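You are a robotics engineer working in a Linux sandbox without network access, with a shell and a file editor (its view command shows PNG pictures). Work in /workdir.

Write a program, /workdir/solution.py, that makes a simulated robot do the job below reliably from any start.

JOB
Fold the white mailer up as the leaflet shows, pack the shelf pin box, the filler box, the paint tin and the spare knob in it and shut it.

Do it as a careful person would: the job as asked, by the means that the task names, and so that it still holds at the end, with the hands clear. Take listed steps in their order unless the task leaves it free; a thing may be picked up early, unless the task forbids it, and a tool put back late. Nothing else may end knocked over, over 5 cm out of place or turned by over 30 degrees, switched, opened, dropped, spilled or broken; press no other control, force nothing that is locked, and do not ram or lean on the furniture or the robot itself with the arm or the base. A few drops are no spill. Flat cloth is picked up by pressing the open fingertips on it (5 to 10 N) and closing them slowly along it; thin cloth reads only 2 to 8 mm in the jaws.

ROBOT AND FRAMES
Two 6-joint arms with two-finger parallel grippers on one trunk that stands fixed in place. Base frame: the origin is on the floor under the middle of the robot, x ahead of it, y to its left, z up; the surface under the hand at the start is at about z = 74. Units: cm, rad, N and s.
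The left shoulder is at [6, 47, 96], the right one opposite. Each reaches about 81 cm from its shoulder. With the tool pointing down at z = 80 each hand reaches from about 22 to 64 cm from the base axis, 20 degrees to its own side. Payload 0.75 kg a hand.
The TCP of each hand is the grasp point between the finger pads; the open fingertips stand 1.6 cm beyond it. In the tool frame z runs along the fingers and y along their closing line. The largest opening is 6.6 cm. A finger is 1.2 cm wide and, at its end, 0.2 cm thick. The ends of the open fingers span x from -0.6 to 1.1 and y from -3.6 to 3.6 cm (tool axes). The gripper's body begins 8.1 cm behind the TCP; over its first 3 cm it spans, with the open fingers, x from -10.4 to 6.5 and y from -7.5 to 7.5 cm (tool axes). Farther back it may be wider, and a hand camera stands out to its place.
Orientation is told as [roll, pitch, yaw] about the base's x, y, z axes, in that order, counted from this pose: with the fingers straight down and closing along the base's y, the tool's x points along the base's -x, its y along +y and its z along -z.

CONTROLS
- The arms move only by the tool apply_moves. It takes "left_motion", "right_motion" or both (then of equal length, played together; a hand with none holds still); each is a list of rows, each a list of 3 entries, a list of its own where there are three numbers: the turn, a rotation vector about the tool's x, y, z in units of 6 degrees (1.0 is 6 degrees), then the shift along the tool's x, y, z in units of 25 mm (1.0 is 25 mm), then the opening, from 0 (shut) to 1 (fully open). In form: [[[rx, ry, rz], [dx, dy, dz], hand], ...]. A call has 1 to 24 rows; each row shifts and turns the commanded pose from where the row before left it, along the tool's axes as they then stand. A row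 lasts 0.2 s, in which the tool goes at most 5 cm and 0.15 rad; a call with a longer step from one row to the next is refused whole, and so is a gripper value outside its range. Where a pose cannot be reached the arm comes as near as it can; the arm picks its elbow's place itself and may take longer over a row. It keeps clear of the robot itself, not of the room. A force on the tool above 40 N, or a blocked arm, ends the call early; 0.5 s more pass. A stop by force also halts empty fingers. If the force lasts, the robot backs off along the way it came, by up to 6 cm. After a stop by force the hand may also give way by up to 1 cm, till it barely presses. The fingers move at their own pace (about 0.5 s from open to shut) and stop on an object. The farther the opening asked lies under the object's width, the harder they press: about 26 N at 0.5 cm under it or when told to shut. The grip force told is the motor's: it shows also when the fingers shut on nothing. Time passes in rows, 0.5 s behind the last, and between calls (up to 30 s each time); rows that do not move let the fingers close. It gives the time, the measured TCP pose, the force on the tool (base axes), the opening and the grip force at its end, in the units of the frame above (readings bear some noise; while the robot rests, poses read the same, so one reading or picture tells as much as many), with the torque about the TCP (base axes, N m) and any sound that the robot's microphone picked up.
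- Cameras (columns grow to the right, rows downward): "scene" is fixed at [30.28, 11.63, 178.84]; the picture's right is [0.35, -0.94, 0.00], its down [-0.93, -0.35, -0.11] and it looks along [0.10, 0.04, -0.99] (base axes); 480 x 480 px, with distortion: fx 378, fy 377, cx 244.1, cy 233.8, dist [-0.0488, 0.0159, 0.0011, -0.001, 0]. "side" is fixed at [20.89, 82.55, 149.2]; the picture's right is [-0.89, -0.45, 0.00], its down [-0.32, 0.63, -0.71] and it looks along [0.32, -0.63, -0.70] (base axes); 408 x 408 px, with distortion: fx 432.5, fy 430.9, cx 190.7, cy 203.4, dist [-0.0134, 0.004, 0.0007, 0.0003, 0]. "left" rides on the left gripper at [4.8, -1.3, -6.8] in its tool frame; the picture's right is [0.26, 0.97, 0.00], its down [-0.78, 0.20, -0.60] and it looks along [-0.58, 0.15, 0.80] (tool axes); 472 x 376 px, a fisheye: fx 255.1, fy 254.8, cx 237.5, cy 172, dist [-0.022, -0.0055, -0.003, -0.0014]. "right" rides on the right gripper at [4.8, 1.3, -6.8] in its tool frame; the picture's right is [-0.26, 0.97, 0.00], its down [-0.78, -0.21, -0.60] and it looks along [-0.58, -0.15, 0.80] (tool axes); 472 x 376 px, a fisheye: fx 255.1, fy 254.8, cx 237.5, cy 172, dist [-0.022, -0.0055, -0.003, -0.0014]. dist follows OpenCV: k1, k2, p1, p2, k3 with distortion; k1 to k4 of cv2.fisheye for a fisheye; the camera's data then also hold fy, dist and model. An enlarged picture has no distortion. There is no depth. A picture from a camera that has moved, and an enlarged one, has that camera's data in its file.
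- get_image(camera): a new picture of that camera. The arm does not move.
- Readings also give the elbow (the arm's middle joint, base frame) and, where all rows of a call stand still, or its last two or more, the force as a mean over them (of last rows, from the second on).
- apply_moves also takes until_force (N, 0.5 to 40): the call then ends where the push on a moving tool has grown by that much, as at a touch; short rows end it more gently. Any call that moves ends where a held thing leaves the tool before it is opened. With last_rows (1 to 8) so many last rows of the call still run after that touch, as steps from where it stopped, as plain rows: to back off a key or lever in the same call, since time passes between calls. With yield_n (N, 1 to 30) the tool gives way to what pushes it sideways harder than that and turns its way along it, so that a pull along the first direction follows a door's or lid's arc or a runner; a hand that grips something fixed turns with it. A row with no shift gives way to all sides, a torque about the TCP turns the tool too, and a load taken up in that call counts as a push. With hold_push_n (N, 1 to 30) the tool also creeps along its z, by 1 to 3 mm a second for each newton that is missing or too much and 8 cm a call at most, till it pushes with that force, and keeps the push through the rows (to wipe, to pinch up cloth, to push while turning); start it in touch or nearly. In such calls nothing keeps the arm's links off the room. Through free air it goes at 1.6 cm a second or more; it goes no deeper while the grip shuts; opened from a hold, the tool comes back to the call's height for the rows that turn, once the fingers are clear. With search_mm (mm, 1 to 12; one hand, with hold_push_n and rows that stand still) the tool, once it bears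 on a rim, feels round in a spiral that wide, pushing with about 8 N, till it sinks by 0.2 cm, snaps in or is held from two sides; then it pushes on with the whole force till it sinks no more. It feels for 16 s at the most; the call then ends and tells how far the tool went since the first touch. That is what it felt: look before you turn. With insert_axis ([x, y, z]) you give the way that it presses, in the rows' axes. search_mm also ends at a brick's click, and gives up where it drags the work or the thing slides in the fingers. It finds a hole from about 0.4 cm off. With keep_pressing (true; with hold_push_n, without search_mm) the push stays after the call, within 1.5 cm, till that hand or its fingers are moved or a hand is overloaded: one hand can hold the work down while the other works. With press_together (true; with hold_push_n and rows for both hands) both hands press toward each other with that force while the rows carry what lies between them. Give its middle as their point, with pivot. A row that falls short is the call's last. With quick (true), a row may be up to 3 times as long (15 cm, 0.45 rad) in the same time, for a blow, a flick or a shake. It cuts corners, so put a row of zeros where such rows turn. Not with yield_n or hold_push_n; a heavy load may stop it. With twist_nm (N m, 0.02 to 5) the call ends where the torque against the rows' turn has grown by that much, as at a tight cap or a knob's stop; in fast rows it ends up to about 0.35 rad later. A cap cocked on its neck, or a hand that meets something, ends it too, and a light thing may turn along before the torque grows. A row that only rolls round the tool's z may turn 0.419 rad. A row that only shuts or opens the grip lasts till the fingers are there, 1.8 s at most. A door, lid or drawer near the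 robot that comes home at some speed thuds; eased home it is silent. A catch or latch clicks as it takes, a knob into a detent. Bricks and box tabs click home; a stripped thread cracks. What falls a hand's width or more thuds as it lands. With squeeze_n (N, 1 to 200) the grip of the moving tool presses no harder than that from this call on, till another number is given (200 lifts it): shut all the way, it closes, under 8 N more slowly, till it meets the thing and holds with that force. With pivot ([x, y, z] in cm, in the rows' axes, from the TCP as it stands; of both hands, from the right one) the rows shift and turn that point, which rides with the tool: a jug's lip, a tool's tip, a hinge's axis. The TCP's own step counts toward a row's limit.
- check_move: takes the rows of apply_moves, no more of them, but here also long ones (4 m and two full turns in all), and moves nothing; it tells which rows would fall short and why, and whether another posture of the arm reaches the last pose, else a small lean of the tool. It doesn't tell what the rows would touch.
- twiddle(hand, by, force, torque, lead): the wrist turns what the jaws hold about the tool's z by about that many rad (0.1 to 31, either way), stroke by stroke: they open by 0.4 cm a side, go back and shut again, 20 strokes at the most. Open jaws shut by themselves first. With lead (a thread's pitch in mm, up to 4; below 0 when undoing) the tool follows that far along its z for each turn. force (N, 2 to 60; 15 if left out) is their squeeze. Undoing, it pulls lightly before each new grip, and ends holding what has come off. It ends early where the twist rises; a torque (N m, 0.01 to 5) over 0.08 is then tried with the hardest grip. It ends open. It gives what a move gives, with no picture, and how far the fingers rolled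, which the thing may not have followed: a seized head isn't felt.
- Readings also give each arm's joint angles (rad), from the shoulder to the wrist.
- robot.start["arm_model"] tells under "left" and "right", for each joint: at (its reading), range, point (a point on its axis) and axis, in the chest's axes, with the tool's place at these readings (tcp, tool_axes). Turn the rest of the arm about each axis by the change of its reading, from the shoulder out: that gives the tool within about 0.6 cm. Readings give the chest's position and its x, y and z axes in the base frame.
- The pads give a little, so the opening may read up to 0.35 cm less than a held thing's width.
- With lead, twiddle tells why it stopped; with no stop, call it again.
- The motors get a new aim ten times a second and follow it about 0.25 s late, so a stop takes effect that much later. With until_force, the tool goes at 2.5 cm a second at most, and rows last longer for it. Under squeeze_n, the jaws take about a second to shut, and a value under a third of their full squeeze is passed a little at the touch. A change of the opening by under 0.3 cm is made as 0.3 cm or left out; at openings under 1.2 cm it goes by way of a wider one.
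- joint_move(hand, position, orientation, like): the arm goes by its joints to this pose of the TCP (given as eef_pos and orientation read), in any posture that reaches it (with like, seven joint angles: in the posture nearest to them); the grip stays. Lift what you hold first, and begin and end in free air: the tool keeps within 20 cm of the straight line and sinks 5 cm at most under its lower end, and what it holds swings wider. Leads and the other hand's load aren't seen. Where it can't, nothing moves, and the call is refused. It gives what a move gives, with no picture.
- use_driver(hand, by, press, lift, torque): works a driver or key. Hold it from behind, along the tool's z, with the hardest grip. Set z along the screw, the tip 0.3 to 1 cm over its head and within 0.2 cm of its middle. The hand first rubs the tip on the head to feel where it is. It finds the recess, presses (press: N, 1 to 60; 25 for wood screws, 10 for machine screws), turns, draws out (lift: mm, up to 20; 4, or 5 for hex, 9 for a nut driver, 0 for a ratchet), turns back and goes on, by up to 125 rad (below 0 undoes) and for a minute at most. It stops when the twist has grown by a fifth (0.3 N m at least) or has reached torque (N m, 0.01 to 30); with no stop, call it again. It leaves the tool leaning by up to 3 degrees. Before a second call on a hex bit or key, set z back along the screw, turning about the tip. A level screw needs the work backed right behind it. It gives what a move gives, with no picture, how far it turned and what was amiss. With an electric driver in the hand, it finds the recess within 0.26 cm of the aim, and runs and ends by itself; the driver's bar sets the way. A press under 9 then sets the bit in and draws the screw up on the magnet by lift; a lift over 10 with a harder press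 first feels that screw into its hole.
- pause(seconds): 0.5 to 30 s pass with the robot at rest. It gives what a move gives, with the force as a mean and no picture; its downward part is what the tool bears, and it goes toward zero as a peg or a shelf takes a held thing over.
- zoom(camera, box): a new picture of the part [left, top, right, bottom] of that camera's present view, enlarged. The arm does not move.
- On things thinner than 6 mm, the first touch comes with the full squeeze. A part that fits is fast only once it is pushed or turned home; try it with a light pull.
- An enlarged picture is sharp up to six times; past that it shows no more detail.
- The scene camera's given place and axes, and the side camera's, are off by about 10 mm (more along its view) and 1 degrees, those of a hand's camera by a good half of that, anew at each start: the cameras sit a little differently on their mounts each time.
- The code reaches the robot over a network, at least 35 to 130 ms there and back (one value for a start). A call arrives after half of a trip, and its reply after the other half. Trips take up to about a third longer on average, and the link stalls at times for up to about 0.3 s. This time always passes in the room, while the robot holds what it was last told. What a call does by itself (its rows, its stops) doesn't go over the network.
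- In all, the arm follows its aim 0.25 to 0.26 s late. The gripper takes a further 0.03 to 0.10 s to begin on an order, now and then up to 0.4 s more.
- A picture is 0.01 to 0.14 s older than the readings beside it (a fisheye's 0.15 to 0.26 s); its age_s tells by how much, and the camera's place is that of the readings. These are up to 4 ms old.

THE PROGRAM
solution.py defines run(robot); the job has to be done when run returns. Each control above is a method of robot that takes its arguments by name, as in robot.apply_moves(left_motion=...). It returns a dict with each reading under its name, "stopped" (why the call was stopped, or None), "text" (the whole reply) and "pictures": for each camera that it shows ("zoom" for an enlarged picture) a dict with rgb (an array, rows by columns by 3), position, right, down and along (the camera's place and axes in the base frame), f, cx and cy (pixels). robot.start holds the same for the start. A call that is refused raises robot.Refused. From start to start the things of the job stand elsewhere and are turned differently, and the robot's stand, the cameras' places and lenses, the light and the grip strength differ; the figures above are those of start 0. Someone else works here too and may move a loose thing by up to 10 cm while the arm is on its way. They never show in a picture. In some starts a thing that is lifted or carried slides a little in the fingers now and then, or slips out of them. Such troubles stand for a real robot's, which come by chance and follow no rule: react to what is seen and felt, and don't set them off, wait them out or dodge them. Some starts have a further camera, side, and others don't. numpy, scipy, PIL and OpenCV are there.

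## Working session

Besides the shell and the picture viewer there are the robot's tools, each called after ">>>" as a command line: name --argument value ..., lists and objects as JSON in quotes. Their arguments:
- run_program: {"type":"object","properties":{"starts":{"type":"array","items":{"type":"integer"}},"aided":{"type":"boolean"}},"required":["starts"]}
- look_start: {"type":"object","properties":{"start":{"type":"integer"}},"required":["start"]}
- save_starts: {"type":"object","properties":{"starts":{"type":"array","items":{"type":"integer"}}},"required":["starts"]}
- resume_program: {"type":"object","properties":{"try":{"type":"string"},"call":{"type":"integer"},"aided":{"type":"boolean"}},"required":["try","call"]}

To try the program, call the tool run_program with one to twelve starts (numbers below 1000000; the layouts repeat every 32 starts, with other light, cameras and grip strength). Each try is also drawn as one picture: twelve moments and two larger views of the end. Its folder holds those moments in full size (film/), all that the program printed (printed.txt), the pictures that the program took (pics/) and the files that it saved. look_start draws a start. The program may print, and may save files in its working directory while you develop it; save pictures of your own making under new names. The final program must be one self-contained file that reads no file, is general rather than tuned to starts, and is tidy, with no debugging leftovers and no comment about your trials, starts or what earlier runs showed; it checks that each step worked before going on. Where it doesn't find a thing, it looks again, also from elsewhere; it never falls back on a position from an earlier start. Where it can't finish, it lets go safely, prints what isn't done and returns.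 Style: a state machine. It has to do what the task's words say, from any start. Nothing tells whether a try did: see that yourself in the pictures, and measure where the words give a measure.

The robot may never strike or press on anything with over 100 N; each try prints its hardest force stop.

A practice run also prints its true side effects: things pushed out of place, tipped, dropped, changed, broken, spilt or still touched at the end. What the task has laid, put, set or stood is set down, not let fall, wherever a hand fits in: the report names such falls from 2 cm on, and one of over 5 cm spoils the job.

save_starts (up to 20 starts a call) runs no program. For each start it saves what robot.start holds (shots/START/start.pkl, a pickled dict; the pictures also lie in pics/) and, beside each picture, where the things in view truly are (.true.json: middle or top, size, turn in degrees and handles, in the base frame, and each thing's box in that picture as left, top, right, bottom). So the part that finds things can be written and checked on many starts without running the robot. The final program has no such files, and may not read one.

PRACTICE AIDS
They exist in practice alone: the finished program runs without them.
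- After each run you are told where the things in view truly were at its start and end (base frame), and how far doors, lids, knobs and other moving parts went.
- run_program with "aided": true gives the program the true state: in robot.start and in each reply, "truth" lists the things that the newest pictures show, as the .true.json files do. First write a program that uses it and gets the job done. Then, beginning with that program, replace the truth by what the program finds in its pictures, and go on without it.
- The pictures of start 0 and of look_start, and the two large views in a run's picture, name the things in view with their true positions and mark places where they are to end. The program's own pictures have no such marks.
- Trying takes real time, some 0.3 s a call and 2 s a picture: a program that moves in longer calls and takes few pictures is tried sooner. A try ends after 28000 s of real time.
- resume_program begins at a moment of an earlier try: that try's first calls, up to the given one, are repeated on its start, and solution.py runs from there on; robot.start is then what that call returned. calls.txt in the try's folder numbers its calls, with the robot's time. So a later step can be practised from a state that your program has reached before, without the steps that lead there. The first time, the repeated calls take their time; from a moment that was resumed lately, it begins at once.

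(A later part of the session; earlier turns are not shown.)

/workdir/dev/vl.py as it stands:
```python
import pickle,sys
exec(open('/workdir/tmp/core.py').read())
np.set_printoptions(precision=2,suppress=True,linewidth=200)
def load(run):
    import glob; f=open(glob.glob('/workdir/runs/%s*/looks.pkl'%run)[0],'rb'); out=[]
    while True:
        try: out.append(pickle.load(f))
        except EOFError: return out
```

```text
truly, parts that move: white mailer front wall turns from 90 (shut) to 0 (open) degrees: 0 at the start, 0 to 139.8 on the way, 89.3 at the end; white mailer right front ear turns from 90 (shut) to 0 (open) degrees: -0 at the start, -9.7 to 153.5 on the way, 89.5 at the end; white mailer right outer wall turns from 90 (shut) to 0 (open) degrees: -0 at the start, -0 to 90.5 on the way, 89.5 at the end; white mailer left front ear turns from 90 (shut) to 0 (open) degrees: -0 at the start, -8.5 to 152 on the way, 89.5 at the end; white mailer right wall top turns from 90 (shut) to 0 (open) degrees: 0 at the start, -0.1 to 99.3 on the way, 93.9 at the end; white mailer right inner wall turns from 90 (shut) to 0 (open) degrees: 0 at the start, 0 to 108.8 on the way, 85.4 at the end; white mailer left outer wall turns from 90 (shut) to 0 (open) degrees: -0 at the start, -0.1 to 90.4 on the way, 89.5 at the end; white mailer back wall turns from 90 (shut) to 0 (open) degrees: -0 at the start, -0.2 to 139 on the way, 91.1 at the end
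Trouble while folding the tuck flap: the mailer is not where it was expected
The mailer is folded, packed and shut.

start 150: the program ran to its end; ended at 1313 s after 694 calls; force stops 0; side effects: none; picture: runs/101_start150/film.png
truly, at the start (base frame, cm): white mailer middle [41.3, 24.6, 74.1], turned -92.0 degrees; shelf pin box middle [42.0, -19.9, 75.4], turned -147.0 degrees; white mailer inside top [41.7, 24.6, 74.3], turned -92.0 degrees; filler box middle [34.9, -22.9, 75.3], turned -64.0 degrees; paint tin middle [37.3, -11.5, 75.5], turned -151.0 degrees; spare knob middle [30.5, -14.8, 75.5], turned -151.0 degrees; shallow blue tray middle [36.4, -17.5, 74.7], turned -151.0 degrees; white mailer right front ear middle [32.7, 14.1, 74.1], turned to -0.0 degrees (shut 90.0, open 0.0); white mailer right outer wall middle [40.8, 12.9, 74.1], turned to -0.0 degrees (shut 90.0, open 0.0); white mailer right wall top middle [40.7, 9.6, 74.1], turned to 0.0 degrees (shut 90.0, open 0.0); white mailer right inner wall middle [40.6, 6.5, 74.1], turned to 0.0 degrees (shut 90.0, open 0.0); white mailer front wall middle [33.0, 24.9, 74.1], turned to 0.0 degrees (shut 90.0, open 0.0); white mailer right back ear middle [49.0, 13.5, 74.1], turned to 0.0 degrees (shut 90.0, open 0.0); white mailer back wall middle [49.6, 24.3, 74.1], turned to -0.0 degrees (shut 90.0, open 0.0); white mailer left front ear middle [33.6, 35.8, 74.1], turned to -0.0 degrees (shut 90.0, open 0.0); white mailer right lid wing middle [57.4, 14.2, 74.1], turned to 0.0 degrees (shut 90.0, open 0.0)
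truly, at the end (base frame, cm): white mailer middle [45.2, 14.7, 74.1], turned 137.0 degrees; shelf pin box middle [43.0, 17.6, 75.3], turned -131.0 degrees; white mailer inside top [44.9, 14.4, 74.3], turned 137.0 degrees; filler box middle [48.6, 11.7, 75.2], turned 48.0 degrees; paint tin middle [43.5, 12.2, 75.4], turned 4.0 degrees; spare knob middle [47.1, 15.5, 75.4], turned -112.0 degrees; white mailer right wall top middle [39.0, 20.5, 79.9], turned to 94.1 degrees (shut 90.0, open 0.0); white mailer right front ear middle [41.1, 22.7, 76.9], turned to 89.5 degrees (shut 90.0, open 0.0); shallow blue tray middle [36.1, -17.9, 74.7], turned -149.0 degrees; white mailer right outer wall middle [38.7, 20.7, 77.1], turned to 89.5 degrees (shut 90.0, open 0.0); white mailer right lid wing middle [39.5, 19.9, 77.6], turned to 90.0 degrees (shut 90.0, open 0.0); white mailer right inner wall middle [39.2, 20.2, 77.1], turned to 85.2 degrees (shut 90.0, open 0.0); white mailer right back ear middle [37.0, 18.3, 76.9], turned to 89.5 degrees (shut 90.0, open 0.0); white mailer front wall middle [48.9, 18.7, 77.0], turned to 89.2 degrees (shut 90.0, open 0.0); white mailer tuck flap middle [48.7, 18.4, 76.9], turned to 88.3 degrees (shut 90.0, open 0.0); white mailer lid middle [45.2, 14.7, 79.7], turned to 91.3 degrees (shut 90.0, open 0.0)
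truly, parts that move: white mailer right front ear turns from 90 (shut) to 0 (open) degrees: -0 at the start, -4.4 to 153.9 on the way, 89.5 at the end; white mailer right outer wall turns from 90 (shut) to 0 (open) degrees: -0 at the start, -0.1 to 90.4 on the way, 89.5 at the end; white mailer right wall top turns from 90 (shut) to 0 (open) degrees: 0 at the start, -0.5 to 99.1 on the way, 94.1 at the end; white mailer right inner wall turns from 90 (shut) to 0 (open) degrees: 0 at the start, -0.3 to 102.8 on the way, 85.2 at the end; white mailer front wall turns from 90 (shut) to 0 (open) degrees: 0 at the start, 0 to 137.4 on the way, 89.2 at the end; white mailer right back ear turns from 90 (shut) to 0 (open) degrees: 0 at the start, -3.3 to 155.5 on the way, 89.5 at the end; white mailer back wall turns from 90 (shut) to 0 (open) degrees: -0 at the start, -0.3 to 137 on the way, 91.3 at the end; white mailer left front ear turns from 90 (shut) to 0 (open) degrees: -0 at the start, -2.6 to 159.9 on the way, 89.5 at the end
Trouble while packing the things: stopped in row 4 (left hand): the held thing left the tool; the commanded pose is now the measured one
Trouble while folding the tuck flap: the mailer is not where it was expected
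The mailer is folded, packed and shut.

start 151: the program ran to its end; ended at 1364 s after 706 calls; force stops 1, the hardest at 51 N; side effects: none; picture: runs/101_start151/film.png
truly, at the start (base frame, cm): white mailer middle [38.9, 35.2, 74.1], turned -96.0 degrees; shelf pin box middle [39.4, -1.4, 75.4], turned -50.0 degrees; white mailer inside top [39.3, 35.1, 74.3], turned -96.0 degrees; filler box middle [43.3, -8.0, 75.3], turned 33.0 degrees; paint tin middle [31.6, -7.1, 75.5], turned -54.0 degrees; spare knob middle [35.8, -13.3, 75.5], turned -54.0 degrees; white mailer front wall middle [30.6, 36.1, 74.1], turned to 0.0 degrees (shut 90.0, open 0.0); white mailer back wall middle [47.1, 34.3, 74.1], turned to -0.0 degrees (shut 90.0, open 0.0); white mailer left outer wall middle [40.1, 46.8, 74.1], turned to -0.0 degrees (shut 90.0, open 0.0); white mailer left front ear middle [31.9, 46.8, 74.1], turned to -0.0 degrees (shut 90.0, open 0.0); white mailer left back ear middle [48.2, 45.1, 74.1], turned to 0.0 degrees (shut 90.0, open 0.0); white mailer left wall top middle [40.5, 50.1, 74.1], turned to 0.0 degrees (shut 90.0, open 0.0); white mailer right outer wall middle [37.6, 23.5, 74.1], turned to -0.0 degrees (shut 90.0, open 0.0); white mailer right front ear middle [29.6, 25.3, 74.1], turned to -0.0 degrees (shut 90.0, open 0.0); white mailer right back ear middle [45.8, 23.5, 74.1], turned to 0.0 degrees (shut 90.0, open 0.0); white mailer left inner wall middle [40.8, 53.2, 74.1], turned to 0.0 degrees (shut 90.0, open 0.0)
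truly, at the end (base frame, cm): white mailer middle [44.7, 17.4, 74.2], turned 139.0 degrees; shelf pin box middle [41.7, 19.3, 75.3], turned -129.0 degrees; white mailer inside top [44.4, 17.1, 74.3], turned 139.0 degrees; filler box middle [47.9, 14.4, 75.2], turned 49.0 degrees; paint tin middle [43.4, 15.2, 75.4], turned -25.0 degrees; spare knob middle [46.3, 17.7, 75.4], turned -76.0 degrees; white mailer right wall top middle [38.2, 23.0, 79.9], turned to 93.3 degrees (shut 90.0, open 0.0); white mailer right front ear middle [40.2, 25.3, 76.9], turned to 89.7 degrees (shut 90.0, open 0.0); white mailer right outer wall middle [37.9, 23.2, 77.1], turned to 89.6 degrees (shut 90.0, open 0.0); white mailer right lid wing middle [38.9, 22.3, 77.6], turned to 95.8 degrees (shut 90.0, open 0.0); white mailer right inner wall middle [38.5, 22.7, 77.1], turned to 86.0 degrees (shut 90.0, open 0.0); white mailer right back ear middle [36.3, 20.7, 76.9], turned to 89.9 degrees (shut 90.0, open 0.0); white mailer front wall middle [48.2, 21.6, 77.0], turned to 89.2 degrees (shut 90.0, open 0.0); white mailer tuck flap middle [48.0, 21.3, 77.0], turned to 88.4 degrees (shut 90.0, open 0.0); white mailer lid middle [44.6, 17.4, 79.7], turned to 91.2 degrees (shut 90.0, open 0.0); white mailer back wall middle [41.2, 13.4, 77.1], turned to 91.2 degrees (shut 90.0, open 0.0)
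truly, parts that move: white mailer front wall turns from 90 (shut) to 0 (open) degrees: 0 at the start, 0 to 140.6 on the way, 89.2 at the end; white mailer back wall turns from 90 (shut) to 0 (open) degrees: -0 at the start, -0.2 to 138.3 on the way, 91.2 at the end; white mailer left outer wall turns from 90 (shut) to 0 (open) degrees: -0 at the start, -0 to 90.4 on the way, 89.6 at the end; white mailer left front ear turns from 90 (shut) to 0 (open) degrees: -0 at the start, -11.1 to 156.4 on the way, 89.5 at the end; white mailer left back ear turns from 90 (shut) to 0 (open) degrees: 0 at the start, -1.4 to 149.4 on the way, 89.5 at the end; white mailer left wall top turns from 90 (shut) to 0 (open) degrees: 0 at the start, -0.1 to 98.6 on the way, 94.9 at the end; white mailer right outer wall turns from 90 (shut) to 0 (open) degrees: -0 at the start, -0 to 90.5 on the way, 89.6 at the end; white mailer right front ear turns from 90 (shut) to 0 (open) degrees: -0 at the start, -11.3 to 159.4 on the way, 89.7 at the end
Trouble while closing the sides: stopped in row 24 (left hand): the force on the tool passed its limit at 51 N (the readings are from after the stop); the commanded pose is now the measured one
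The mailer is folded, packed and shut.

start 152: the program ran to its end; ended at 1314 s after 710 calls; force stops 1, the hardest at 40 N; side effects: none; picture: runs/101_start152/film.png
truly, at the start (base frame, cm): white mailer middle [41.7, 33.4, 74.1], turned -77.0 degrees; shelf pin box middle [37.6, -11.2, 75.4], turned 40.0 degrees; white mailer inside top [42.1, 33.5, 74.3], turned -77.0 degrees; filler box middle [44.3, -7.3, 75.3], turned 123.0 degrees; paint tin middle [43.3, -19.0, 75.5], turned 36.0 degrees; spare knob middle [49.6, -14.9, 75.5], turned 36.0 degrees; shallow blue tray middle [43.4, -12.9, 74.7], turned 36.0 degrees; white mailer front wall middle [33.6, 31.6, 74.1], turned to 0.0 degrees (shut 90.0, open 0.0); white mailer right outer wall middle [44.3, 21.9, 74.1], turned to -0.0 degrees (shut 90.0, open 0.0); white mailer right front ear middle [36.1, 21.0, 74.1], turned to -0.0 degrees (shut 90.0, open 0.0); white mailer right wall top middle [45.0, 18.8, 74.1], turned to 0.0 degrees (shut 90.0, open 0.0); white mailer back wall middle [49.8, 35.2, 74.1], turned to -0.0 degrees (shut 90.0, open 0.0); white mailer right back ear middle [52.0, 24.6, 74.1], turned to 0.0 degrees (shut 90.0, open 0.0); white mailer right inner wall middle [45.7, 15.7, 74.1], turned to 0.0 degrees (shut 90.0, open 0.0); white mailer left outer wall middle [39.1, 44.9, 74.1], turned to -0.0 degrees (shut 90.0, open 0.0); white mailer left front ear middle [31.4, 42.2, 74.1], turned to -0.0 degrees (shut 90.0, open 0.0)
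truly, at the end (base frame, cm): white mailer middle [46.6, 15.6, 74.1], turned 144.0 degrees; shelf pin box middle [43.4, 18.1, 75.3], turned -127.0 degrees; white mailer inside top [46.3, 15.2, 74.3], turned 144.0 degrees; filler box middle [50.1, 13.0, 75.2], turned 55.0 degrees; paint tin middle [45.4, 13.4, 75.4], turned 56.0 degrees; spare knob middle [48.7, 16.5, 75.4], turned 158.0 degrees; white mailer right wall top middle [39.7, 20.6, 79.9], turned to 93.1 degrees (shut 90.0, open 0.0); white mailer right front ear middle [41.5, 23.0, 76.9], turned to 89.5 degrees (shut 90.0, open 0.0); white mailer right outer wall middle [39.4, 20.7, 77.1], turned to 89.5 degrees (shut 90.0, open 0.0); white mailer right lid wing middle [40.3, 20.0, 77.6], turned to 91.7 degrees (shut 90.0, open 0.0); white mailer right inner wall middle [40.0, 20.3, 77.1], turned to 86.2 degrees (shut 90.0, open 0.0); white mailer right back ear middle [37.9, 18.1, 76.9], turned to 89.5 degrees (shut 90.0, open 0.0); white mailer front wall middle [49.8, 20.0, 77.0], turned to 89.2 degrees (shut 90.0, open 0.0); white mailer tuck flap middle [49.6, 19.7, 76.9], turned to 88.3 degrees (shut 90.0, open 0.0); white mailer lid middle [46.6, 15.5, 79.7], turned to 91.3 degrees (shut 90.0, open 0.0); shallow blue tray middle [43.8, -12.6, 74.7], turned 37.0 degrees
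truly, parts that move: white mailer front wall turns from 90 (shut) to 0 (open) degrees: 0 at the start, -0.1 to 137.9 on the way, 89.2 at the end; white mailer right outer wall turns from 90 (shut) to 0 (open) degrees: -0 at the start, -0.4 to 90.5 on the way, 89.5 at the end; white mailer right front ear turns from 90 (shut) to 0 (open) degrees: -0 at the start, -5.2 to 148.9 on the way, 89.5 at the end; white mailer right wall top turns from 90 (shut) to 0 (open) degrees: 0 at the start, -0.5 to 98.4 on the way, 93.1 at the end; white mailer back wall turns from 90 (shut) to 0 (open) degrees: -0 at the start, -0.3 to 137.3 on the way, 91.2 at the end; white mailer right back ear turns from 90 (shut) to 0 (open) degrees: 0 at the start, -3.7 to 160.6 on the way, 89.5 at the end; white mailer right inner wall turns from 90 (shut) to 0 (open) degrees: 0 at the start, -0.3 to 108.4 on the way, 86.2 at the end; white mailer left outer wall turns from 90 (shut) to 0 (open) degrees: -0 at the start, -0 to 90.4 on the way, 89.5 at the end
Trouble while standing the front and back walls up: stopped in row 4 (left hand): the force on the tool passed its limit at 40 N (the readings are from after the stop); the commanded pose is now the measured one
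Trouble while turning the ears in: the mailer is not where it was expected
The mailer is folded, packed and shut.

start 153: the program ran to its end; ended at 1372 s after 737 calls; force stops 0; side effects: none; picture: runs/101_start153/film.png
truly, at the start (base frame, cm): white mailer middle [49.2, 24.1, 74.1], turned -55.0 degrees; shelf pin box middle [49.9, -17.4, 75.4], turned 166.0 degrees; white mailer inside top [49.5, 24.3, 74.3], turned -55.0 degrees; filler box middle [42.8, -14.3, 75.3], turned -111.0 degrees; paint tin middle [52.9, -8.3, 75.5], turned 162.0 degrees; spare knob middle [45.9, -5.6, 75.5], turned 162.0 degrees; white mailer front wall middle [42.4, 19.3, 74.1], turned to 0.0 degrees (shut 90.0, open 0.0); white mailer left front ear middle [36.3, 28.3, 74.1], turned to -0.0 degrees (shut 90.0, open 0.0); white mailer left outer wall middle [42.5, 33.7, 74.1], turned to -0.0 degrees (shut 90.0, open 0.0); white mailer left wall top middle [40.6, 36.4, 74.1], turned to 0.0 degrees (shut 90.0, open 0.0); white mailer right front ear middle [48.7, 10.5, 74.1], turned to -0.0 degrees (shut 90.0, open 0.0); white mailer left inner wall middle [38.8, 39.0, 74.1], turned to 0.0 degrees (shut 90.0, open 0.0); white mailer right outer wall middle [55.9, 14.4, 74.1], turned to -0.0 degrees (shut 90.0, open 0.0); white mailer back wall middle [56.0, 28.8, 74.1], turned to -0.0 degrees (shut 90.0, open 0.0); shallow blue tray middle [47.9, -11.7, 74.7], turned 162.0 degrees; white mailer left back ear middle [49.7, 37.6, 74.1], turned to 0.0 degrees (shut 90.0, open 0.0)
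truly, at the end (base frame, cm): white mailer middle [45.7, 17.0, 74.2], turned 140.0 degrees; shelf pin box middle [43.0, 19.5, 75.3], turned -129.0 degrees; white mailer inside top [45.5, 16.7, 74.3], turned 140.0 degrees; filler box middle [49.4, 13.9, 75.2], turned -130.0 degrees; paint tin middle [44.8, 14.8, 75.4], turned 49.0 degrees; spare knob middle [47.6, 17.7, 75.4], turned -152.0 degrees; white mailer right wall top middle [39.2, 22.5, 79.9], turned to 93.7 degrees (shut 90.0, open 0.0); white mailer right front ear middle [41.2, 24.8, 76.9], turned to 89.5 degrees (shut 90.0, open 0.0); white mailer right outer wall middle [39.0, 22.7, 77.1], turned to 89.5 degrees (shut 90.0, open 0.0); white mailer right lid wing middle [39.9, 21.8, 77.6], turned to 94.0 degrees (shut 90.0, open 0.0); white mailer right inner wall middle [39.5, 22.2, 77.1], turned to 85.5 degrees (shut 90.0, open 0.0); white mailer right back ear middle [37.3, 20.2, 76.9], turned to 89.5 degrees (shut 90.0, open 0.0); white mailer front wall middle [49.2, 21.2, 77.0], turned to 89.2 degrees (shut 90.0, open 0.0); white mailer tuck flap middle [49.1, 20.9, 77.0], turned to 88.4 degrees (shut 90.0, open 0.0); white mailer lid middle [45.7, 17.0, 79.7], turned to 91.2 degrees (shut 90.0, open 0.0); shallow blue tray middle [48.2, -11.9, 74.7], turned 162.0 degrees
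truly, parts that move: white mailer front wall turns from 90 (shut) to 0 (open) degrees: 0 at the start, 0 to 137.7 on the way, 89.2 at the end; white mailer left front ear turns from 90 (shut) to 0 (open) degrees: -0 at the start, -3.1 to 153.4 on the way, 89.5 at the end; white mailer left outer wall turns from 90 (shut) to 0 (open) degrees: -0 at the start, -0 to 90.4 on the way, 89.6 at the end; white mailer left wall top turns from 90 (shut) to 0 (open) degrees: 0 at the start, -0.4 to 98.5 on the way, 95 at the end; white mailer right front ear turns from 90 (shut) to 0 (open) degrees: -0 at the start, -5.2 to 154.7 on the way, 89.5 at the end; white mailer left inner wall turns from 90 (shut) to 0 (open) degrees: 0 at the start, 0 to 107.1 on the way, 85.4 at the end; white mailer right outer wall turns from 90 (shut) to 0 (open) degrees: -0 at the start, -0 to 90.5 on the way, 89.5 at the end; white mailer back wall turns from 90 (shut) to 0 (open) degrees: -0 at the start, -0.1 to 137.4 on the way, 91.3 at the end
Trouble while standing the front and back walls up: the card is not between the fingers
Trouble while standing the front and back walls up: the card is not between the fingers
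Trouble while folding the tuck flap: the mailer is not where it was expected
The mailer is folded, packed and shut.

start 154: the program ran to its end; ended at 1284 s after 655 calls; force stops 0; side effects: none; picture: runs/101_start154/film.png
truly, at the start (base frame, cm): white mailer middle [42.3, 16.3, 74.1], turned -143.0 degrees; shelf pin box middle [38.0, -31.1, 75.4], turned 154.0 degrees; white mailer inside top [42.6, 16.0, 74.3], turned -143.0 degrees; filler box middle [31.7, -26.6, 75.3], turned -123.0 degrees; paint tin middle [42.8, -22.8, 75.5], turned 150.0 degrees; spare knob middle [36.5, -18.7, 75.5], turned 150.0 degrees; white mailer right outer wall middle [33.0, 9.2, 74.1], turned to -0.0 degrees (shut 90.0, open 0.0); white mailer right wall top middle [30.4, 7.3, 74.1], turned to 0.0 degrees (shut 90.0, open 0.0); white mailer right back ear middle [38.6, 3.3, 74.1], turned to 0.0 degrees (shut 90.0, open 0.0); white mailer right inner wall middle [27.8, 5.4, 74.1], turned to 0.0 degrees (shut 90.0, open 0.0); white mailer right front ear middle [28.8, 16.3, 74.1], turned to -0.0 degrees (shut 90.0, open 0.0); shallow blue tray middle [37.2, -25.1, 74.7], turned 150.0 degrees; white mailer back wall middle [47.3, 9.7, 74.1], turned to -0.0 degrees (shut 90.0, open 0.0); white mailer right lid wing middle [44.4, -2.8, 74.1], turned to 0.0 degrees (shut 90.0, open 0.0); white mailer front wall middle [37.4, 22.9, 74.1], turned to 0.0 degrees (shut 90.0, open 0.0); white mailer lid middle [52.2, 3.2, 74.1], turned to -0.0 degrees (shut 90.0, open 0.0)
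truly, at the end (base frame, cm): white mailer middle [45.4, 15.5, 74.2], turned 139.0 degrees; shelf pin box middle [42.6, 18.3, 75.3], turned 50.0 degrees; white mailer inside top [45.1, 15.2, 74.3], turned 139.0 degrees; filler box middle [48.7, 12.8, 75.2], turned -132.0 degrees; paint tin middle [44.1, 13.3, 75.4], turned -60.0 degrees; spare knob middle [47.4, 16.5, 75.4], turned -13.0 degrees; white mailer right wall top middle [39.0, 21.1, 79.9], turned to 94.0 degrees (shut 90.0, open 0.0); shallow blue tray middle [37.6, -23.2, 74.7], turned 151.0 degrees; white mailer right front ear middle [41.0, 23.4, 76.9], turned to 89.6 degrees (shut 90.0, open 0.0); white mailer right outer wall middle [38.7, 21.3, 77.1], turned to 89.5 degrees (shut 90.0, open 0.0); white mailer right lid wing middle [39.6, 20.5, 77.6], turned to 91.1 degrees (shut 90.0, open 0.0); white mailer right inner wall middle [39.3, 20.8, 77.1], turned to 85.3 degrees (shut 90.0, open 0.0); white mailer right back ear middle [37.0, 18.9, 76.9], turned to 89.5 degrees (shut 90.0, open 0.0); white mailer front wall middle [49.0, 19.6, 77.0], turned to 89.1 degrees (shut 90.0, open 0.0); white mailer tuck flap middle [48.8, 19.3, 76.9], turned to 88.3 degrees (shut 90.0, open 0.0); white mailer lid middle [45.4, 15.5, 79.7], turned to 91.2 degrees (shut 90.0, open 0.0)
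truly, parts that move: white mailer right outer wall turns from 90 (shut) to 0 (open) degrees: -0 at the start, -0 to 90.5 on the way, 89.5 at the end; white mailer right wall top turns from 90 (shut) to 0 (open) degrees: 0 at the start, -0.1 to 99.1 on the way, 94 at the end; white mailer right back ear turns from 90 (shut) to 0 (open) degrees: 0 at the start, -1.4 to 158.2 on the way, 89.5 at the end; white mailer right inner wall turns from 90 (shut) to 0 (open) degrees: 0 at the start, 0 to 107.7 on the way, 85.3 at the end; white mailer right front ear turns from 90 (shut) to 0 (open) degrees: -0 at the start, -9.5 to 156.8 on the way, 89.6 at the end; white mailer back wall turns from 90 (shut) to 0 (open) degrees: -0 at the start, -0.2 to 138.6 on the way, 91.3 at the end; white mailer right lid wing turns from 90 (shut) to 0 (open) degrees: 0 at the start, 0 to 155.9 on the way, 91.1 at the end; white mailer front wall turns from 90 (shut) to 0 (open) degrees: 0 at the start, -1.4 to 139.7 on the way, 89.1 at the end
The mailer is folded, packed and shut.

start 164: the program ran to its end; ended at 1251 s after 684 calls; force stops 0; side effects: none; picture: runs/101_start164/film.png
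truly, at the start (base frame, cm): white mailer middle [48.7, 24.7, 74.1], turned -35.0 degrees; shelf pin box middle [50.4, -13.4, 75.4], turned -85.0 degrees; white mailer inside top [48.9, 25.1, 74.3], turned -35.0 degrees; filler box middle [49.7, -21.1, 75.3], turned -2.0 degrees; paint tin middle [40.8, -13.5, 75.5], turned -89.0 degrees; spare knob middle [40.5, -21.0, 75.5], turned -89.0 degrees; shallow blue tray middle [45.6, -17.1, 74.7], turned -89.0 degrees; white mailer left front ear middle [35.1, 24.3, 74.1], turned to -0.0 degrees (shut 90.0, open 0.0); white mailer front wall middle [43.9, 18.0, 74.1], turned to 0.0 degrees (shut 90.0, open 0.0); white mailer right front ear middle [52.9, 11.8, 74.1], turned to -0.0 degrees (shut 90.0, open 0.0); white mailer left outer wall middle [39.1, 31.5, 74.1], turned to -0.0 degrees (shut 90.0, open 0.0); white mailer left wall top middle [36.4, 33.4, 74.1], turned to 0.0 degrees (shut 90.0, open 0.0); white mailer left inner wall middle [33.8, 35.2, 74.1], turned to 0.0 degrees (shut 90.0, open 0.0)
truly, at the end (base frame, cm): white mailer middle [53.8, 41.8, 74.1], turned 110.0 degrees; shelf pin box middle [50.4, -13.4, 75.4], turned -85.0 degrees; white mailer inside top [53.4, 41.7, 74.3], turned 110.0 degrees; filler box middle [49.7, -21.1, 75.3], turned -2.0 degrees; paint tin middle [40.8, -13.5, 75.5], turned -89.0 degrees; spare knob middle [40.5, -21.0, 75.5], turned -89.0 degrees; white mailer tuck flap middle [42.0, 37.5, 91.6], turned to 0.0 degrees (shut 90.0, open 0.0); white mailer right lid wing middle [41.4, 47.8, 84.4], turned to 0.4 degrees (shut 90.0, open 0.0); white mailer lid middle [44.8, 38.6, 84.4], turned to -0.7 degrees (shut 90.0, open 0.0); white mailer left lid wing middle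 [48.2, 29.3, 84.5], turned to 1.1 degrees (shut 90.0, open 0.0); white mailer right back ear middle [46.9, 48.3, 77.6], turned to 91.4 degrees (shut 90.0, open 0.0); white mailer back wall middle [47.7, 39.6, 76.9], turned to 68.3 degrees (shut 90.0, open 0.0); white mailer right inner wall middle [47.8, 58.2, 77.8], turned to 0.4 degrees (shut 90.0, open 0.0); white mailer right wall top middle [48.8, 55.5, 76.5], turned to 0.9 degrees (shut 90.0, open 0.0); white mailer right outer wall middle [49.8, 52.7, 75.3], turned to 22.5 degrees (shut 90.0, open 0.0); white mailer right front ear middle [54.9, 51.4, 77.6], turned to 86.6 degrees (shut 90.0, open 0.0)
truly, parts that move: white mailer left front ear turns from 90 (shut) to 0 (open) degrees: -0 at the start, -4.2 to 152.6 on the way, 88.5 at the end; white mailer front wall turns from 90 (shut) to 0 (open) degrees: 0 at the start, 0 to 138.3 on the way, 65.5 at the end; white mailer right front ear turns from 90 (shut) to 0 (open) degrees: -0 at the start, -6.5 to 149.6 on the way, 86.6 at the end; white mailer left outer wall turns from 90 (shut) to 0 (open) degrees: -0 at the start, -0.4 to 46.8 on the way, 21.6 at the end; white mailer left wall top turns from 90 (shut) to 0 (open) degrees: 0 at the start, -0.3 to 2.5 on the way, 0.9 at the end; white mailer left inner wall turns from 90 (shut) to 0 (open) degrees: 0 at the start, 0 to 1.3 on the way, 1.1 at the end; white mailer back wall turns from 90 (shut) to 0 (open) degrees: -0 at the start, -0.2 to 137.7 on the way, 68.3 at the end; white mailer right outer wall turns from 90 (shut) to 0 (open) degrees: -0 at the start, -0.2 to 48.5 on the way, 22.5 at the end
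Trouble while turning the ears in: no place is found for the mailer
Trouble while turning the ears in: no place is found for the mailer
Trouble while turning the ears in: no place is found for the mailer
Trouble while closing the sides: no place is found for the mailer
Trouble while closing the sides: no place is found for the mailer
Trouble while closing the sides: no place is found for the mailer
Trouble while closing the sides: no place is found for the mailer
Trouble while closing the sides: no place is found for the mailer
While backing off: a pose is out of reach
Giving up after too many tries (side R). Not done: closing the sides; packing the things; folding the lid's wings; folding the tuck flap; shutting the lid; pressing the sides home.
```

```bash
cd /workdir && cp solution.py keep/solution_101.py && cp -r src keep/src_101 && cat tmp/fz800.txt | cut -c1-220 | head -30; ls runs 2>/dev/null | tail -5; wc -l src/*.py; ls dev
```

```text
805 drags 1 3 at survey_ < find < step Trouble 1 standing the front and back walls up: the hand does not fit in 1 at fitting < best_pry < stand_walls < step Trouble 1 standing the front and back walls up: the hand does n
809 drags 12 1 folding the lid's wings: a pose is out of reach 1 at follow < trace < trace < pinch < drag < drag_ < bring Trouble 1 END t=732 cpu=36 wall=64
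845 drags 12 1 standing the front and back walls up: no free way for the left hand 1 at travel < reach < reach_ < pinch < bend < stand_walls < step Trouble 1 END t=666 cpu=40 wall=70
851 drags 13 1 closing the sides: no free way for the left hand 1 at travel < reach < reach_ < pinch < drag < drag_ < bring Trouble 1 END t=695 cpu=42 wall=69
101_start151
101_start152
101_start153
101_start154
101_start164
   223 src/10_kin.py
   142 src/20_model.py
   308 src/30_vision.py
   318 src/40_arm.py
   110 src/45_room.py
   127 src/50_plan.py
   458 src/60_hands.py
   246 src/70_fold.py
   381 src/75_pack.py
   111 src/78_lid.py
   214 src/80_job.py
  2638 total
all.sh
b.sh
cr.py
cs.py
dbg.py
e1.py
e10.py
e2.py
e3.py
e4.py
e5.py
e6.py
e7.py
e8.py
e9.py
ed.py
expo.py
fake.py
fcal.py
final.py
fz.sh
hook.py
i1.py
i10.py
i10.sh
i2.py
i3.py
i4.py
i5.py
i6.py
i7.py
i8.py
i9.py
it.py
it2.py
it3.py
it4.py
it5.py
j1.py
j2.py
j3.py
j4.py
j5.py
j6.py
k1.py
k2.py
l1.py
l2.py
lg.sh
lib0.py
lib1.py
mont.py
o66.py
off.py
p1.py
p2.py
p3.py
p4.py
p5.py
p6.py
pc.py
pk.py
pp.py
probe.py
prof.sh
q1.py
r.sh
s1.py
s2.py
s3.py
s4.py
s5.py
s6.py
sh1.py
sh2.py
sh3.py
state.py
sum.py
sv.py
t1.py
t10.py
t11.py
t12.py
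t13.py
t14.py
t15.py
t16.py
t17.py
t18.py
t19.py
t2.py
t20.py
t3.py
t4.py
t5.py
t6.py
t7.py
t8.py
t9.py
top.py
tr.py
v1.py
v2.py
v3.py
v4.py
vis0.py
vl.py
x1.py
```

```bash
cd /workdir && cat dev/q1.py | head -60; cat dev/off.py | head -120
```

```text
exec(open('/workdir/dev/off.py').read())
j=rebuilt('100_start132',4,(48.7,24.7,-35),(51.7,28.6,-100),FORMED); j.box.lock(FORMED)
for a in j.arms.values(): a.q=a.aim=PARKED[a.side].copy()
for it in j.items[:3]: it.packed,it.frame=True,None
it=j.items[3]; it.frame=on_table([36.7,-2,np.pi]); arm=j.left
cl=j.clutter(it); ease,st,fr=j.best_transfer(arm,it,j.place_options(arm,it),cl); print(ease)
a=inverse('left',pick_poses(fr,st.grip)[2],1); b=inverse('left',j.box.frame@st.poses[0],1); pts=j.obstacles(arm)
print(a.round(2),b.round(2),joint_room(a),joint_room(b),STRAIGHT,free_distance('left',np.array([a,b]),3.6,pts))
print(free_distance('left',np.linspace(a,b,20),3.6,pts).round(1))
for want in (2.5,):
    t=time.time(); print(want,[route('left',a,b,3.6,pts,want,np.random.default_rng(k)) is not None for k in range(20)],time.time()-t)
pickle.dump((a,b,pts),open('/workdir/tmp/q1.pkl','wb'))
exec(open('/workdir/dev/vl.py').read())
import json,os,time
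FORMED={'front':89,'back':89,**{k+' '+n:v for n in 'LR' for k,v in(('outer',90),('top',88),('inner',92),('front ear',90),('back ear',90))}}
def job(n,cls,angles={}):
    st=pickle.load(open(f'/workdir/shots/{n}/start.pkl','rb')); T={t['name']:t for t in json.load(open(f'/workdir/shots/{n}/pics/000_scene.true.json'))['things']}
    r=type('R',(),dict(start=st))(); j=cls(r); P=st['pictures']['scene']; M=T['white mailer']; j.box.x[:3]=[*M['centre'][:2],M['yaw']*DEG]
    j.room=Room(TopView(P,camera_pose(P)),j.box.spot,j.box.angles); j.box.expect(angles,1); j.items=make_items()
    for it in j.items: t=T[it.name]; it.frame=shift(z=.4)@on_table([*t['centre'][:2],t['yaw']*DEG])
    if 'shallow blue tray' in T: t=T['shallow blue tray']; j.room.tray=np.array([*t['centre'][:2],t['yaw']*DEG])
    return j
def load(d,n=None):
    import glob
    f=open((glob.glob('/workdir/runs/%s'%d+'*'*(d[-1]!='/')) if isinstance(d,str) else ['/workdir/tmp/d%d'%d])[0]+'/states.pkl','rb')
    while True:
        try: k,v=pickle.load(f)
        except EOFError: break
        if k=='room': room=v
        else:
            S=v
            if k==n: break
    j=Job(type('R',(),dict(start=pickle.load(open('/workdir/shots/0/start.pkl','rb'))))()); j.__dict__.update(S['j']); j.box.__dict__.update(S['box']); j.room=Room.__new__(Room); j.room.__dict__.update(room); j.room.taken=j.room.free_above<=0; j.truth=S['truth']
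    for i,d in zip(j.items,S['items']): i.__dict__.update(d)
    for k,a in j.arms.items(): a.__dict__.update(S['arms'][k]); a.sample=j.robot.start['pictures'][k]
    print('spot',j.box.spot/[1,1,DEG],'front',j.room.front,'tray',j.room.tray[:2],'leaflet',j.room.tall[:,:2].min(0),j.room.tall[:,1].max(),{''.join(w[0] for w in k.split()):round(v) for k,v in j.box.angles.items() if abs(v)>1 and k not in j.box.locked}); return j
def show(tag,w):
    print(tag,(w>.1).sum(),' '.join('%d:%d'%(y,c) for y,c in zip(range(-180,180,10),(w>.1).sum((0,1))) if c), *((SPOTS[w>.1].min(0)[:2],SPOTS[w>.1].max(0)[:2]) if (w>.1).any() else ''))
def pic(f):
    P=json.load(open(f+'.json')); P['rgb']=cv2.imread(f+'.png')[...,::-1].copy(); return P
def rebuilt(run,n,home,spot,angles,f='010_scene'):
    j=job(n,Job); P=pic('/workdir/runs/%s/pics/%s'%(run,f)); v=TopView(P,camera_pose(P)); flat=dict.fromkeys(NAMES[1:],0.); t=np.array(home)*[1,1,DEG]
    sp=v.find(v.only(v.white),faces(flat),t,6,t[2]+np.arange(-5,6,5)*DEG)[0]; j.room=Room(TopView(P,shift(*(t-sp)[:2])@camera_pose(P)),t,flat)
    j.box.x[:3]=np.array(spot)*[1,1,DEG]; j.box.expect(angles,1); print('front',j.room.front,'tray',j.room.tray[:2],'leaflet',j.room.tall[:,:2].min(0),j.room.tall[:,1].max()); return j
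```

```bash
cd /workdir && cat src/45_room.py src/50_plan.py
```

```text
# ---------------------------------------------------------------- the table from above

CELL = .5
GRID = np.stack(np.meshgrid(np.arange(10, 95, CELL), np.arange(-50, 90, CELL), [TABLE], indexing='ij'), -1)[:, :, 0]
TRAY = np.array([(-8.5, -10, 1), (8.5, -10, 1), (8.5, 10, 1), (-8.5, 10, 1)])
TRAY_FLOOR = .4
STAND_FRONT = 17.5    # nothing on the table may come nearer to the robot's stand


def cells(points):
    return (points[..., :2] - GRID[0, 0, :2]) / CELL


def opened(mask, size):
    return cv2.morphologyEx(mask.astype(np.uint8), cv2.MORPH_OPEN, disc(size)) > 0


def grown(mask, size):
    return cv2.dilate(mask.astype(np.uint8), disc(size)) > 0


def depth_in(mask):
    return cv2.distanceTransform(mask.astype(np.uint8), cv2.DIST_L2, 3) * CELL


def under_tray(spot, points=GRID):
    return (abs(apply(inv(on_table(spot)), points)) < 1.05 * TRAY.max(0)).all(-1)


class TopView:
    """A picture laid on the table's plane and sorted into wood, white card and blue tray."""

    def __init__(self, picture, camera):
        self.eye = camera[:3, 3]
        self.pixels = pixels = project(picture, camera, GRID)
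        self.seen = ((pixels > 0) & (pixels < np.array(picture['rgb'].shape[1::-1]) - 1)).all(-1)
        self.rgb = sample(cv2.GaussianBlur(picture['rgb'].astype(np.float32), (0, 0), .7), pixels) + 4
        warmth, bright = np.log(self.rgb[..., 0] / self.rgb[..., 2]), self.rgb.mean(-1)
        middle = self.seen & (abs(GRID[..., 0] - 50) < 15) & (abs(GRID[..., 1] - 15) < 50)
        middle |= not middle.any()
        lit = middle & (bright > .6 * np.percentile(bright[middle], 80))
        pale, warm = np.percentile(warmth[lit], [5, 75])
        level = np.median(bright[lit & (warmth >= (pale + warm) / 2)])
        self.wood, self.top = (self.seen & (warmth > pale + k * (warm - pale)) & (bright > .3 * level) for k in (.5, .7))
        self.blue = self.seen & (warmth < pale - .25)
        self.white = self.seen & ~self.wood & ~self.blue & (bright > .68 * level)

    def cover(self, polygons):
        """The cells that polygons in the base frame hide in this view."""
        mask = np.zeros(GRID.shape[:2], np.uint8)
        for points in polygons:
            points = self.eye + (points - self.eye) * (self.eye[2] - TABLE) / np.maximum(self.eye[2] - points[:, 2:], 3)
            cv2.fillPoly(mask, [(cells(points)[:, ::-1] * 8).round().astype(np.int32)], 1, shift=3)
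        return mask > 0

    def only(self, colour):
        """Evidence for a thing of this colour: 1 where it shows, -1 where another does."""
        return (2. * colour - self.wood - self.white - self.blue).astype(np.float32)

    def find(self, evidence, polygons, near, radius, yaws):
        """The spot within the radius where a thing's silhouette fits best, and how well it fits (up to 1)."""
        allowed = np.linalg.norm(GRID[..., :2] - near[:2], axis=-1) < radius
        i, j = cells(np.asarray(near, float)).round().astype(int)
        fits = []
        for yaw in yaws:
            inside = self.cover([apply(on_table([*GRID[i, j, :2], yaw]), polygon) for polygon in polygons])
            border = grown(inside, 11) & ~inside
            kernel = (inside / inside.sum() - border / border.sum()).astype(np.float32) / 2
            score = cv2.filter2D(evidence, -1, kernel, anchor=(int(j), int(i)), borderType=cv2.BORDER_CONSTANT) * allowed
            at = np.unravel_index(score.argmax(), score.shape)
            fits.append((score[at], *GRID[at][:2], yaw))
        return np.array(max(fits)[1:]), max(fits)[0]


class Room:
    """Where the table begins and what else stands on it."""

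    def __init__(self, view, spot, angles):
        mailer = grown(view.cover([apply(on_table(spot), face) for face in faces(angles)]), 9)
        known = view.seen & ~mailer & (abs(GRID[..., 1] - 20) < 45)
        wooden = (view.top & known).sum(1) / (known.sum(1) + 1)
        self.front = GRID[np.correlate(wooden[:70], np.repeat([-1, 1], 8)).argmax() + 8, 0, 0]
        tray, score = view.find(view.only(view.blue), [TRAY], (42, -14), 30, np.arange(0, 180, 5) * DEG)
        if score < .25:
            raise Trouble('the tray is not in sight')
        tall = opened(view.white & ~mailer & ~grown(under_tray(tray), 5) & (GRID[..., 0] > self.front + 3), 3)
        self.taken = opened(cv2.morphologyEx(tall.astype(np.uint8), cv2.MORPH_CLOSE, disc(9)), 9)
        rim = np.unique((GRID[self.taken & grown(~self.taken, 3)] / 3).round(), axis=0) * [3, 3, 0]
        self.tall = np.vstack([rim + (TABLE + z) * EZ for z in range(0, 30, 4)])
        self.place_tray(tray)

    def place_tray(self, spot):
        self.tray, low = spot, under_tray(spot)
        self.free, self.free_above = (depth_in(~taken) - depth_in(taken) for taken in (low | self.taken, self.taken))
        self.points = np.vstack([self.tall, GRID[::4, ::4][low[::4, ::4]] + 2.6 * EZ])

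    def margin(self, angles, frames):
        """How well the mailer, so folded, stands on the table and clear of other things in each of the frames."""
        points = card(angles)
        stands = apply(frames, np.vstack([np.insert(PANELS['floor'].outline, 2, 0, 1), points.mean(0) * 1.5]))
        margins = [stands[..., 0].min(-1) - self.front - .5]
        for part, free in ((points[points[:, 2] < 2.2], self.free), (points, self.free_above)):
            rim = cv2.convexHull(part[:, :2].astype(np.float32))[:, 0].astype(float)
            outline = np.vstack([rim, along_lines([np.vstack([rim, rim[:1]])], 5)[0][:, :2]])
            outline = apply(frames, part[np.linalg.norm(outline[:, None] - part[:, :2], axis=-1).argmin(1)])
            at = np.clip(cells(outline).round().astype(int), 0, np.array(free.shape) - 1)
            margins += [free[at[..., 0], at[..., 1]].min(-1) - 1.5, outline[..., 0].min(-1) - STAND_FRONT]
        return np.min(margins, 0)


# ---------------------------------------------------------------- planning

HAND_FRONT = 19.5    # no hand may come nearer to the robot's stand
ARM_RADIUS = 3.5
LOAD = 2.5           # how far a carried thing may stand out from the fingers


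class Stroke:
    """A hand's way in the mailer's frame: poses, jaw gaps, the mailer's folds at each, and what the fingers may touch."""

    def __init__(self, poses, gaps, shapes, touch=(), **details):
        self.wrist = 1
        self.holds = None    # poses in which the right hand may hold the mailer meanwhile
        self.rest = {}       # the folds that the stroke should leave
        self.poses = np.array(poses)
        self.gaps = np.broadcast_to(gaps, len(poses))
        self.shapes = shapes if isinstance(shapes, list) else [shapes] * len(poses)
        self.touch = touch
        self.keys = np.unique(np.linspace(0, len(poses) - 1, 14).round().astype(int))
        self.__dict__.update(details)

    def other_wrist(self):
        twin = copy.copy(self)
        twin.wrist = -self.wrist
        return twin

    def clearance(self, side):
        """How far the hand keeps from the table and from the card that it is not meant to touch."""
        untouched = ~np.isin(CARD_OWNER, [INDEX[name] for name in self.touch])
        least = apply(self.poses, body_corners(side))[..., 2].min()
        for k in self.keys:
            points = apply(inv(self.poses[k]), card(self.shapes[k]))
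            least = min(least, body_distance(side, points).min() - HALF,
                        finger_distance(points[untouched], self.gaps[k]).min() - HALF + .5)
        return least


def stand_room(side, T):
    """How far hands at these poses keep from the robot's own stand."""
    corners = np.insert(np.vstack([body_corners(side), finger_corners(OPEN)]), 3, 1, 1)
    x, z = (corners @ T[..., axis, :].reshape(-1, 4).T for axis in (0, 2))
    return np.maximum(x - HAND_FRONT, z - 104).min(0).reshape(T.shape[:-2])


def reach_margin(side, poses, wrist):
    """How well an arm can follow poses (..., k, 4, 4) without a jump; positive if it can."""
    q = inverse(side, poses, wrist)
    margin = np.minimum(joint_room(q), stand_room(side, poses) / 20).min(-1)
    return np.where(abs(np.diff(q, axis=-2)).max((-1, -2), initial=0) < 1.2, margin, -1)


def arm_distance(side, q, points):
    elbow, wrist = elbow_and_wrist(side, q)
    return np.minimum(segment_distance(elbow, wrist, points).min(-1),
                      segment_distance(0 * elbow + SHOULDER[side], elbow, points).min(-1)) - ARM_RADIUS


def free_distance(side, q, gap, points, load=0.):
    """How far the whole arm, at each of the joint angles q, keeps from the points and the table."""
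    T = forward(side, q)
    local = apply(inv(T), points)
    lowest = apply(T, np.vstack([body_corners(side), finger_corners(gap)]))[..., 2].min(-1) - TABLE
    return np.min([body_distance(side, local).min(-1), finger_distance(local, gap).min(-1) - load,
                   arm_distance(side, q, points), lowest - load, stand_room(side, T) + 2.5], 0)


def route(side, start, goal, gap, points, load, rng):
    """Joint angles that lead from start to goal clear of the points; None if no way is found."""
    ends = free_distance(side, np.array([start, goal]), gap, points, load)
    tips = forward(side, np.array([start, goal]))

    def clear(way, want):
        steps = np.vstack([np.linspace(a, b, int(abs(b - a) @ [25, 25, 20, 10, 10, 6]) + 6) for a, b in zip(way, way[1:])])
        for q in (steps[5::16], steps[3::4], steps):
            near = np.linalg.norm(forward(side, q)[:, None, :3, 3] - tips[:, :3, 3], axis=-1)
            need = np.minimum(want, (ends - .15 + .15 * np.maximum(near - 4 * (ends < .6), 0)).min(1)) + 3 * (abs(q[:, 4]) < STRAIGHT - .1)
            if (free_distance(side, q, gap, points, load) < need).any():
                return False
        return True

    if clear([start, goal], 2):
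        return [goal]
    for want in (2, 2, 2, 1.6, 1.2):
        ways = []
        for size in np.repeat([4, 8, 13, 20, 28], 60):
            vias = [nudged(T @ shift(z=-rng.uniform(0, size / 2)),
                           np.r_[rng.normal(0, size / 4, 2), rng.uniform(0, size), rng.normal(0, size / 100, 3)]) for T in tips]
            vias = np.array([inverse(side, T, np.sign(q[4])) for T, q in zip(vias, (start, goal))])
            ways += [np.array([start, *v, goal]) for v in (vias, vias[:1], vias[1:]) if joint_room(v).min() > -.05]
        for way in sorted(ways, key=lambda way: np.linalg.norm(np.diff(way, axis=0) * [4, 4, 3, 1, 1.5, .7], axis=1).sum()):
            if clear(way, want):
                return list(way[1:])
    return None


SPOTS = np.stack(np.meshgrid(np.arange(26., 59, 2), np.arange(6., 63, 2), np.arange(-180, 180, 10) * DEG, indexing='ij'), -1)
SPOT_FRAMES = on_table(SPOTS)


def spot_cell(spot):
    cell = np.round((spot - SPOTS[0, 0, 0]) / [2, 2, 10 * DEG]).astype(int)
    return (*np.clip(cell[:2], 0, np.array(SPOTS.shape[:2]) - 1), cell[2] % SPOTS.shape[2])


def spread_from(start, cost, q):
    """The least cost of dragging from the start cell to each cell, and each cell's step back."""
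    steps = [(i, j, k) for i in (-1, 0, 1) for j in (-1, 0, 1) for k in (-1, 0, 1) if i or j or k]
    prices = []
    for step in steps:
        price = cost * np.linalg.norm(step) + np.where(abs(q - np.roll(q, step, (0, 1, 2))).max(-1) < 1, 0, np.inf)
        if step[0]:
            price[0 if step[0] > 0 else -1] = np.inf
        if step[1]:
            price[:, 0 if step[1] > 0 else -1] = np.inf
        prices.append(price)
    total, back = np.full(cost.shape, np.inf), np.zeros(cost.shape + (3,), int)
    total[start], changed = 0, True
    while changed:
        changed = False
        for step, price in zip(steps, prices):
            offer = np.roll(total, step, (0, 1, 2)) + price
            better = offer < total - 1e-6
            total[better], back[better] = offer[better], step
            changed |= better.any()
    return total, back
```

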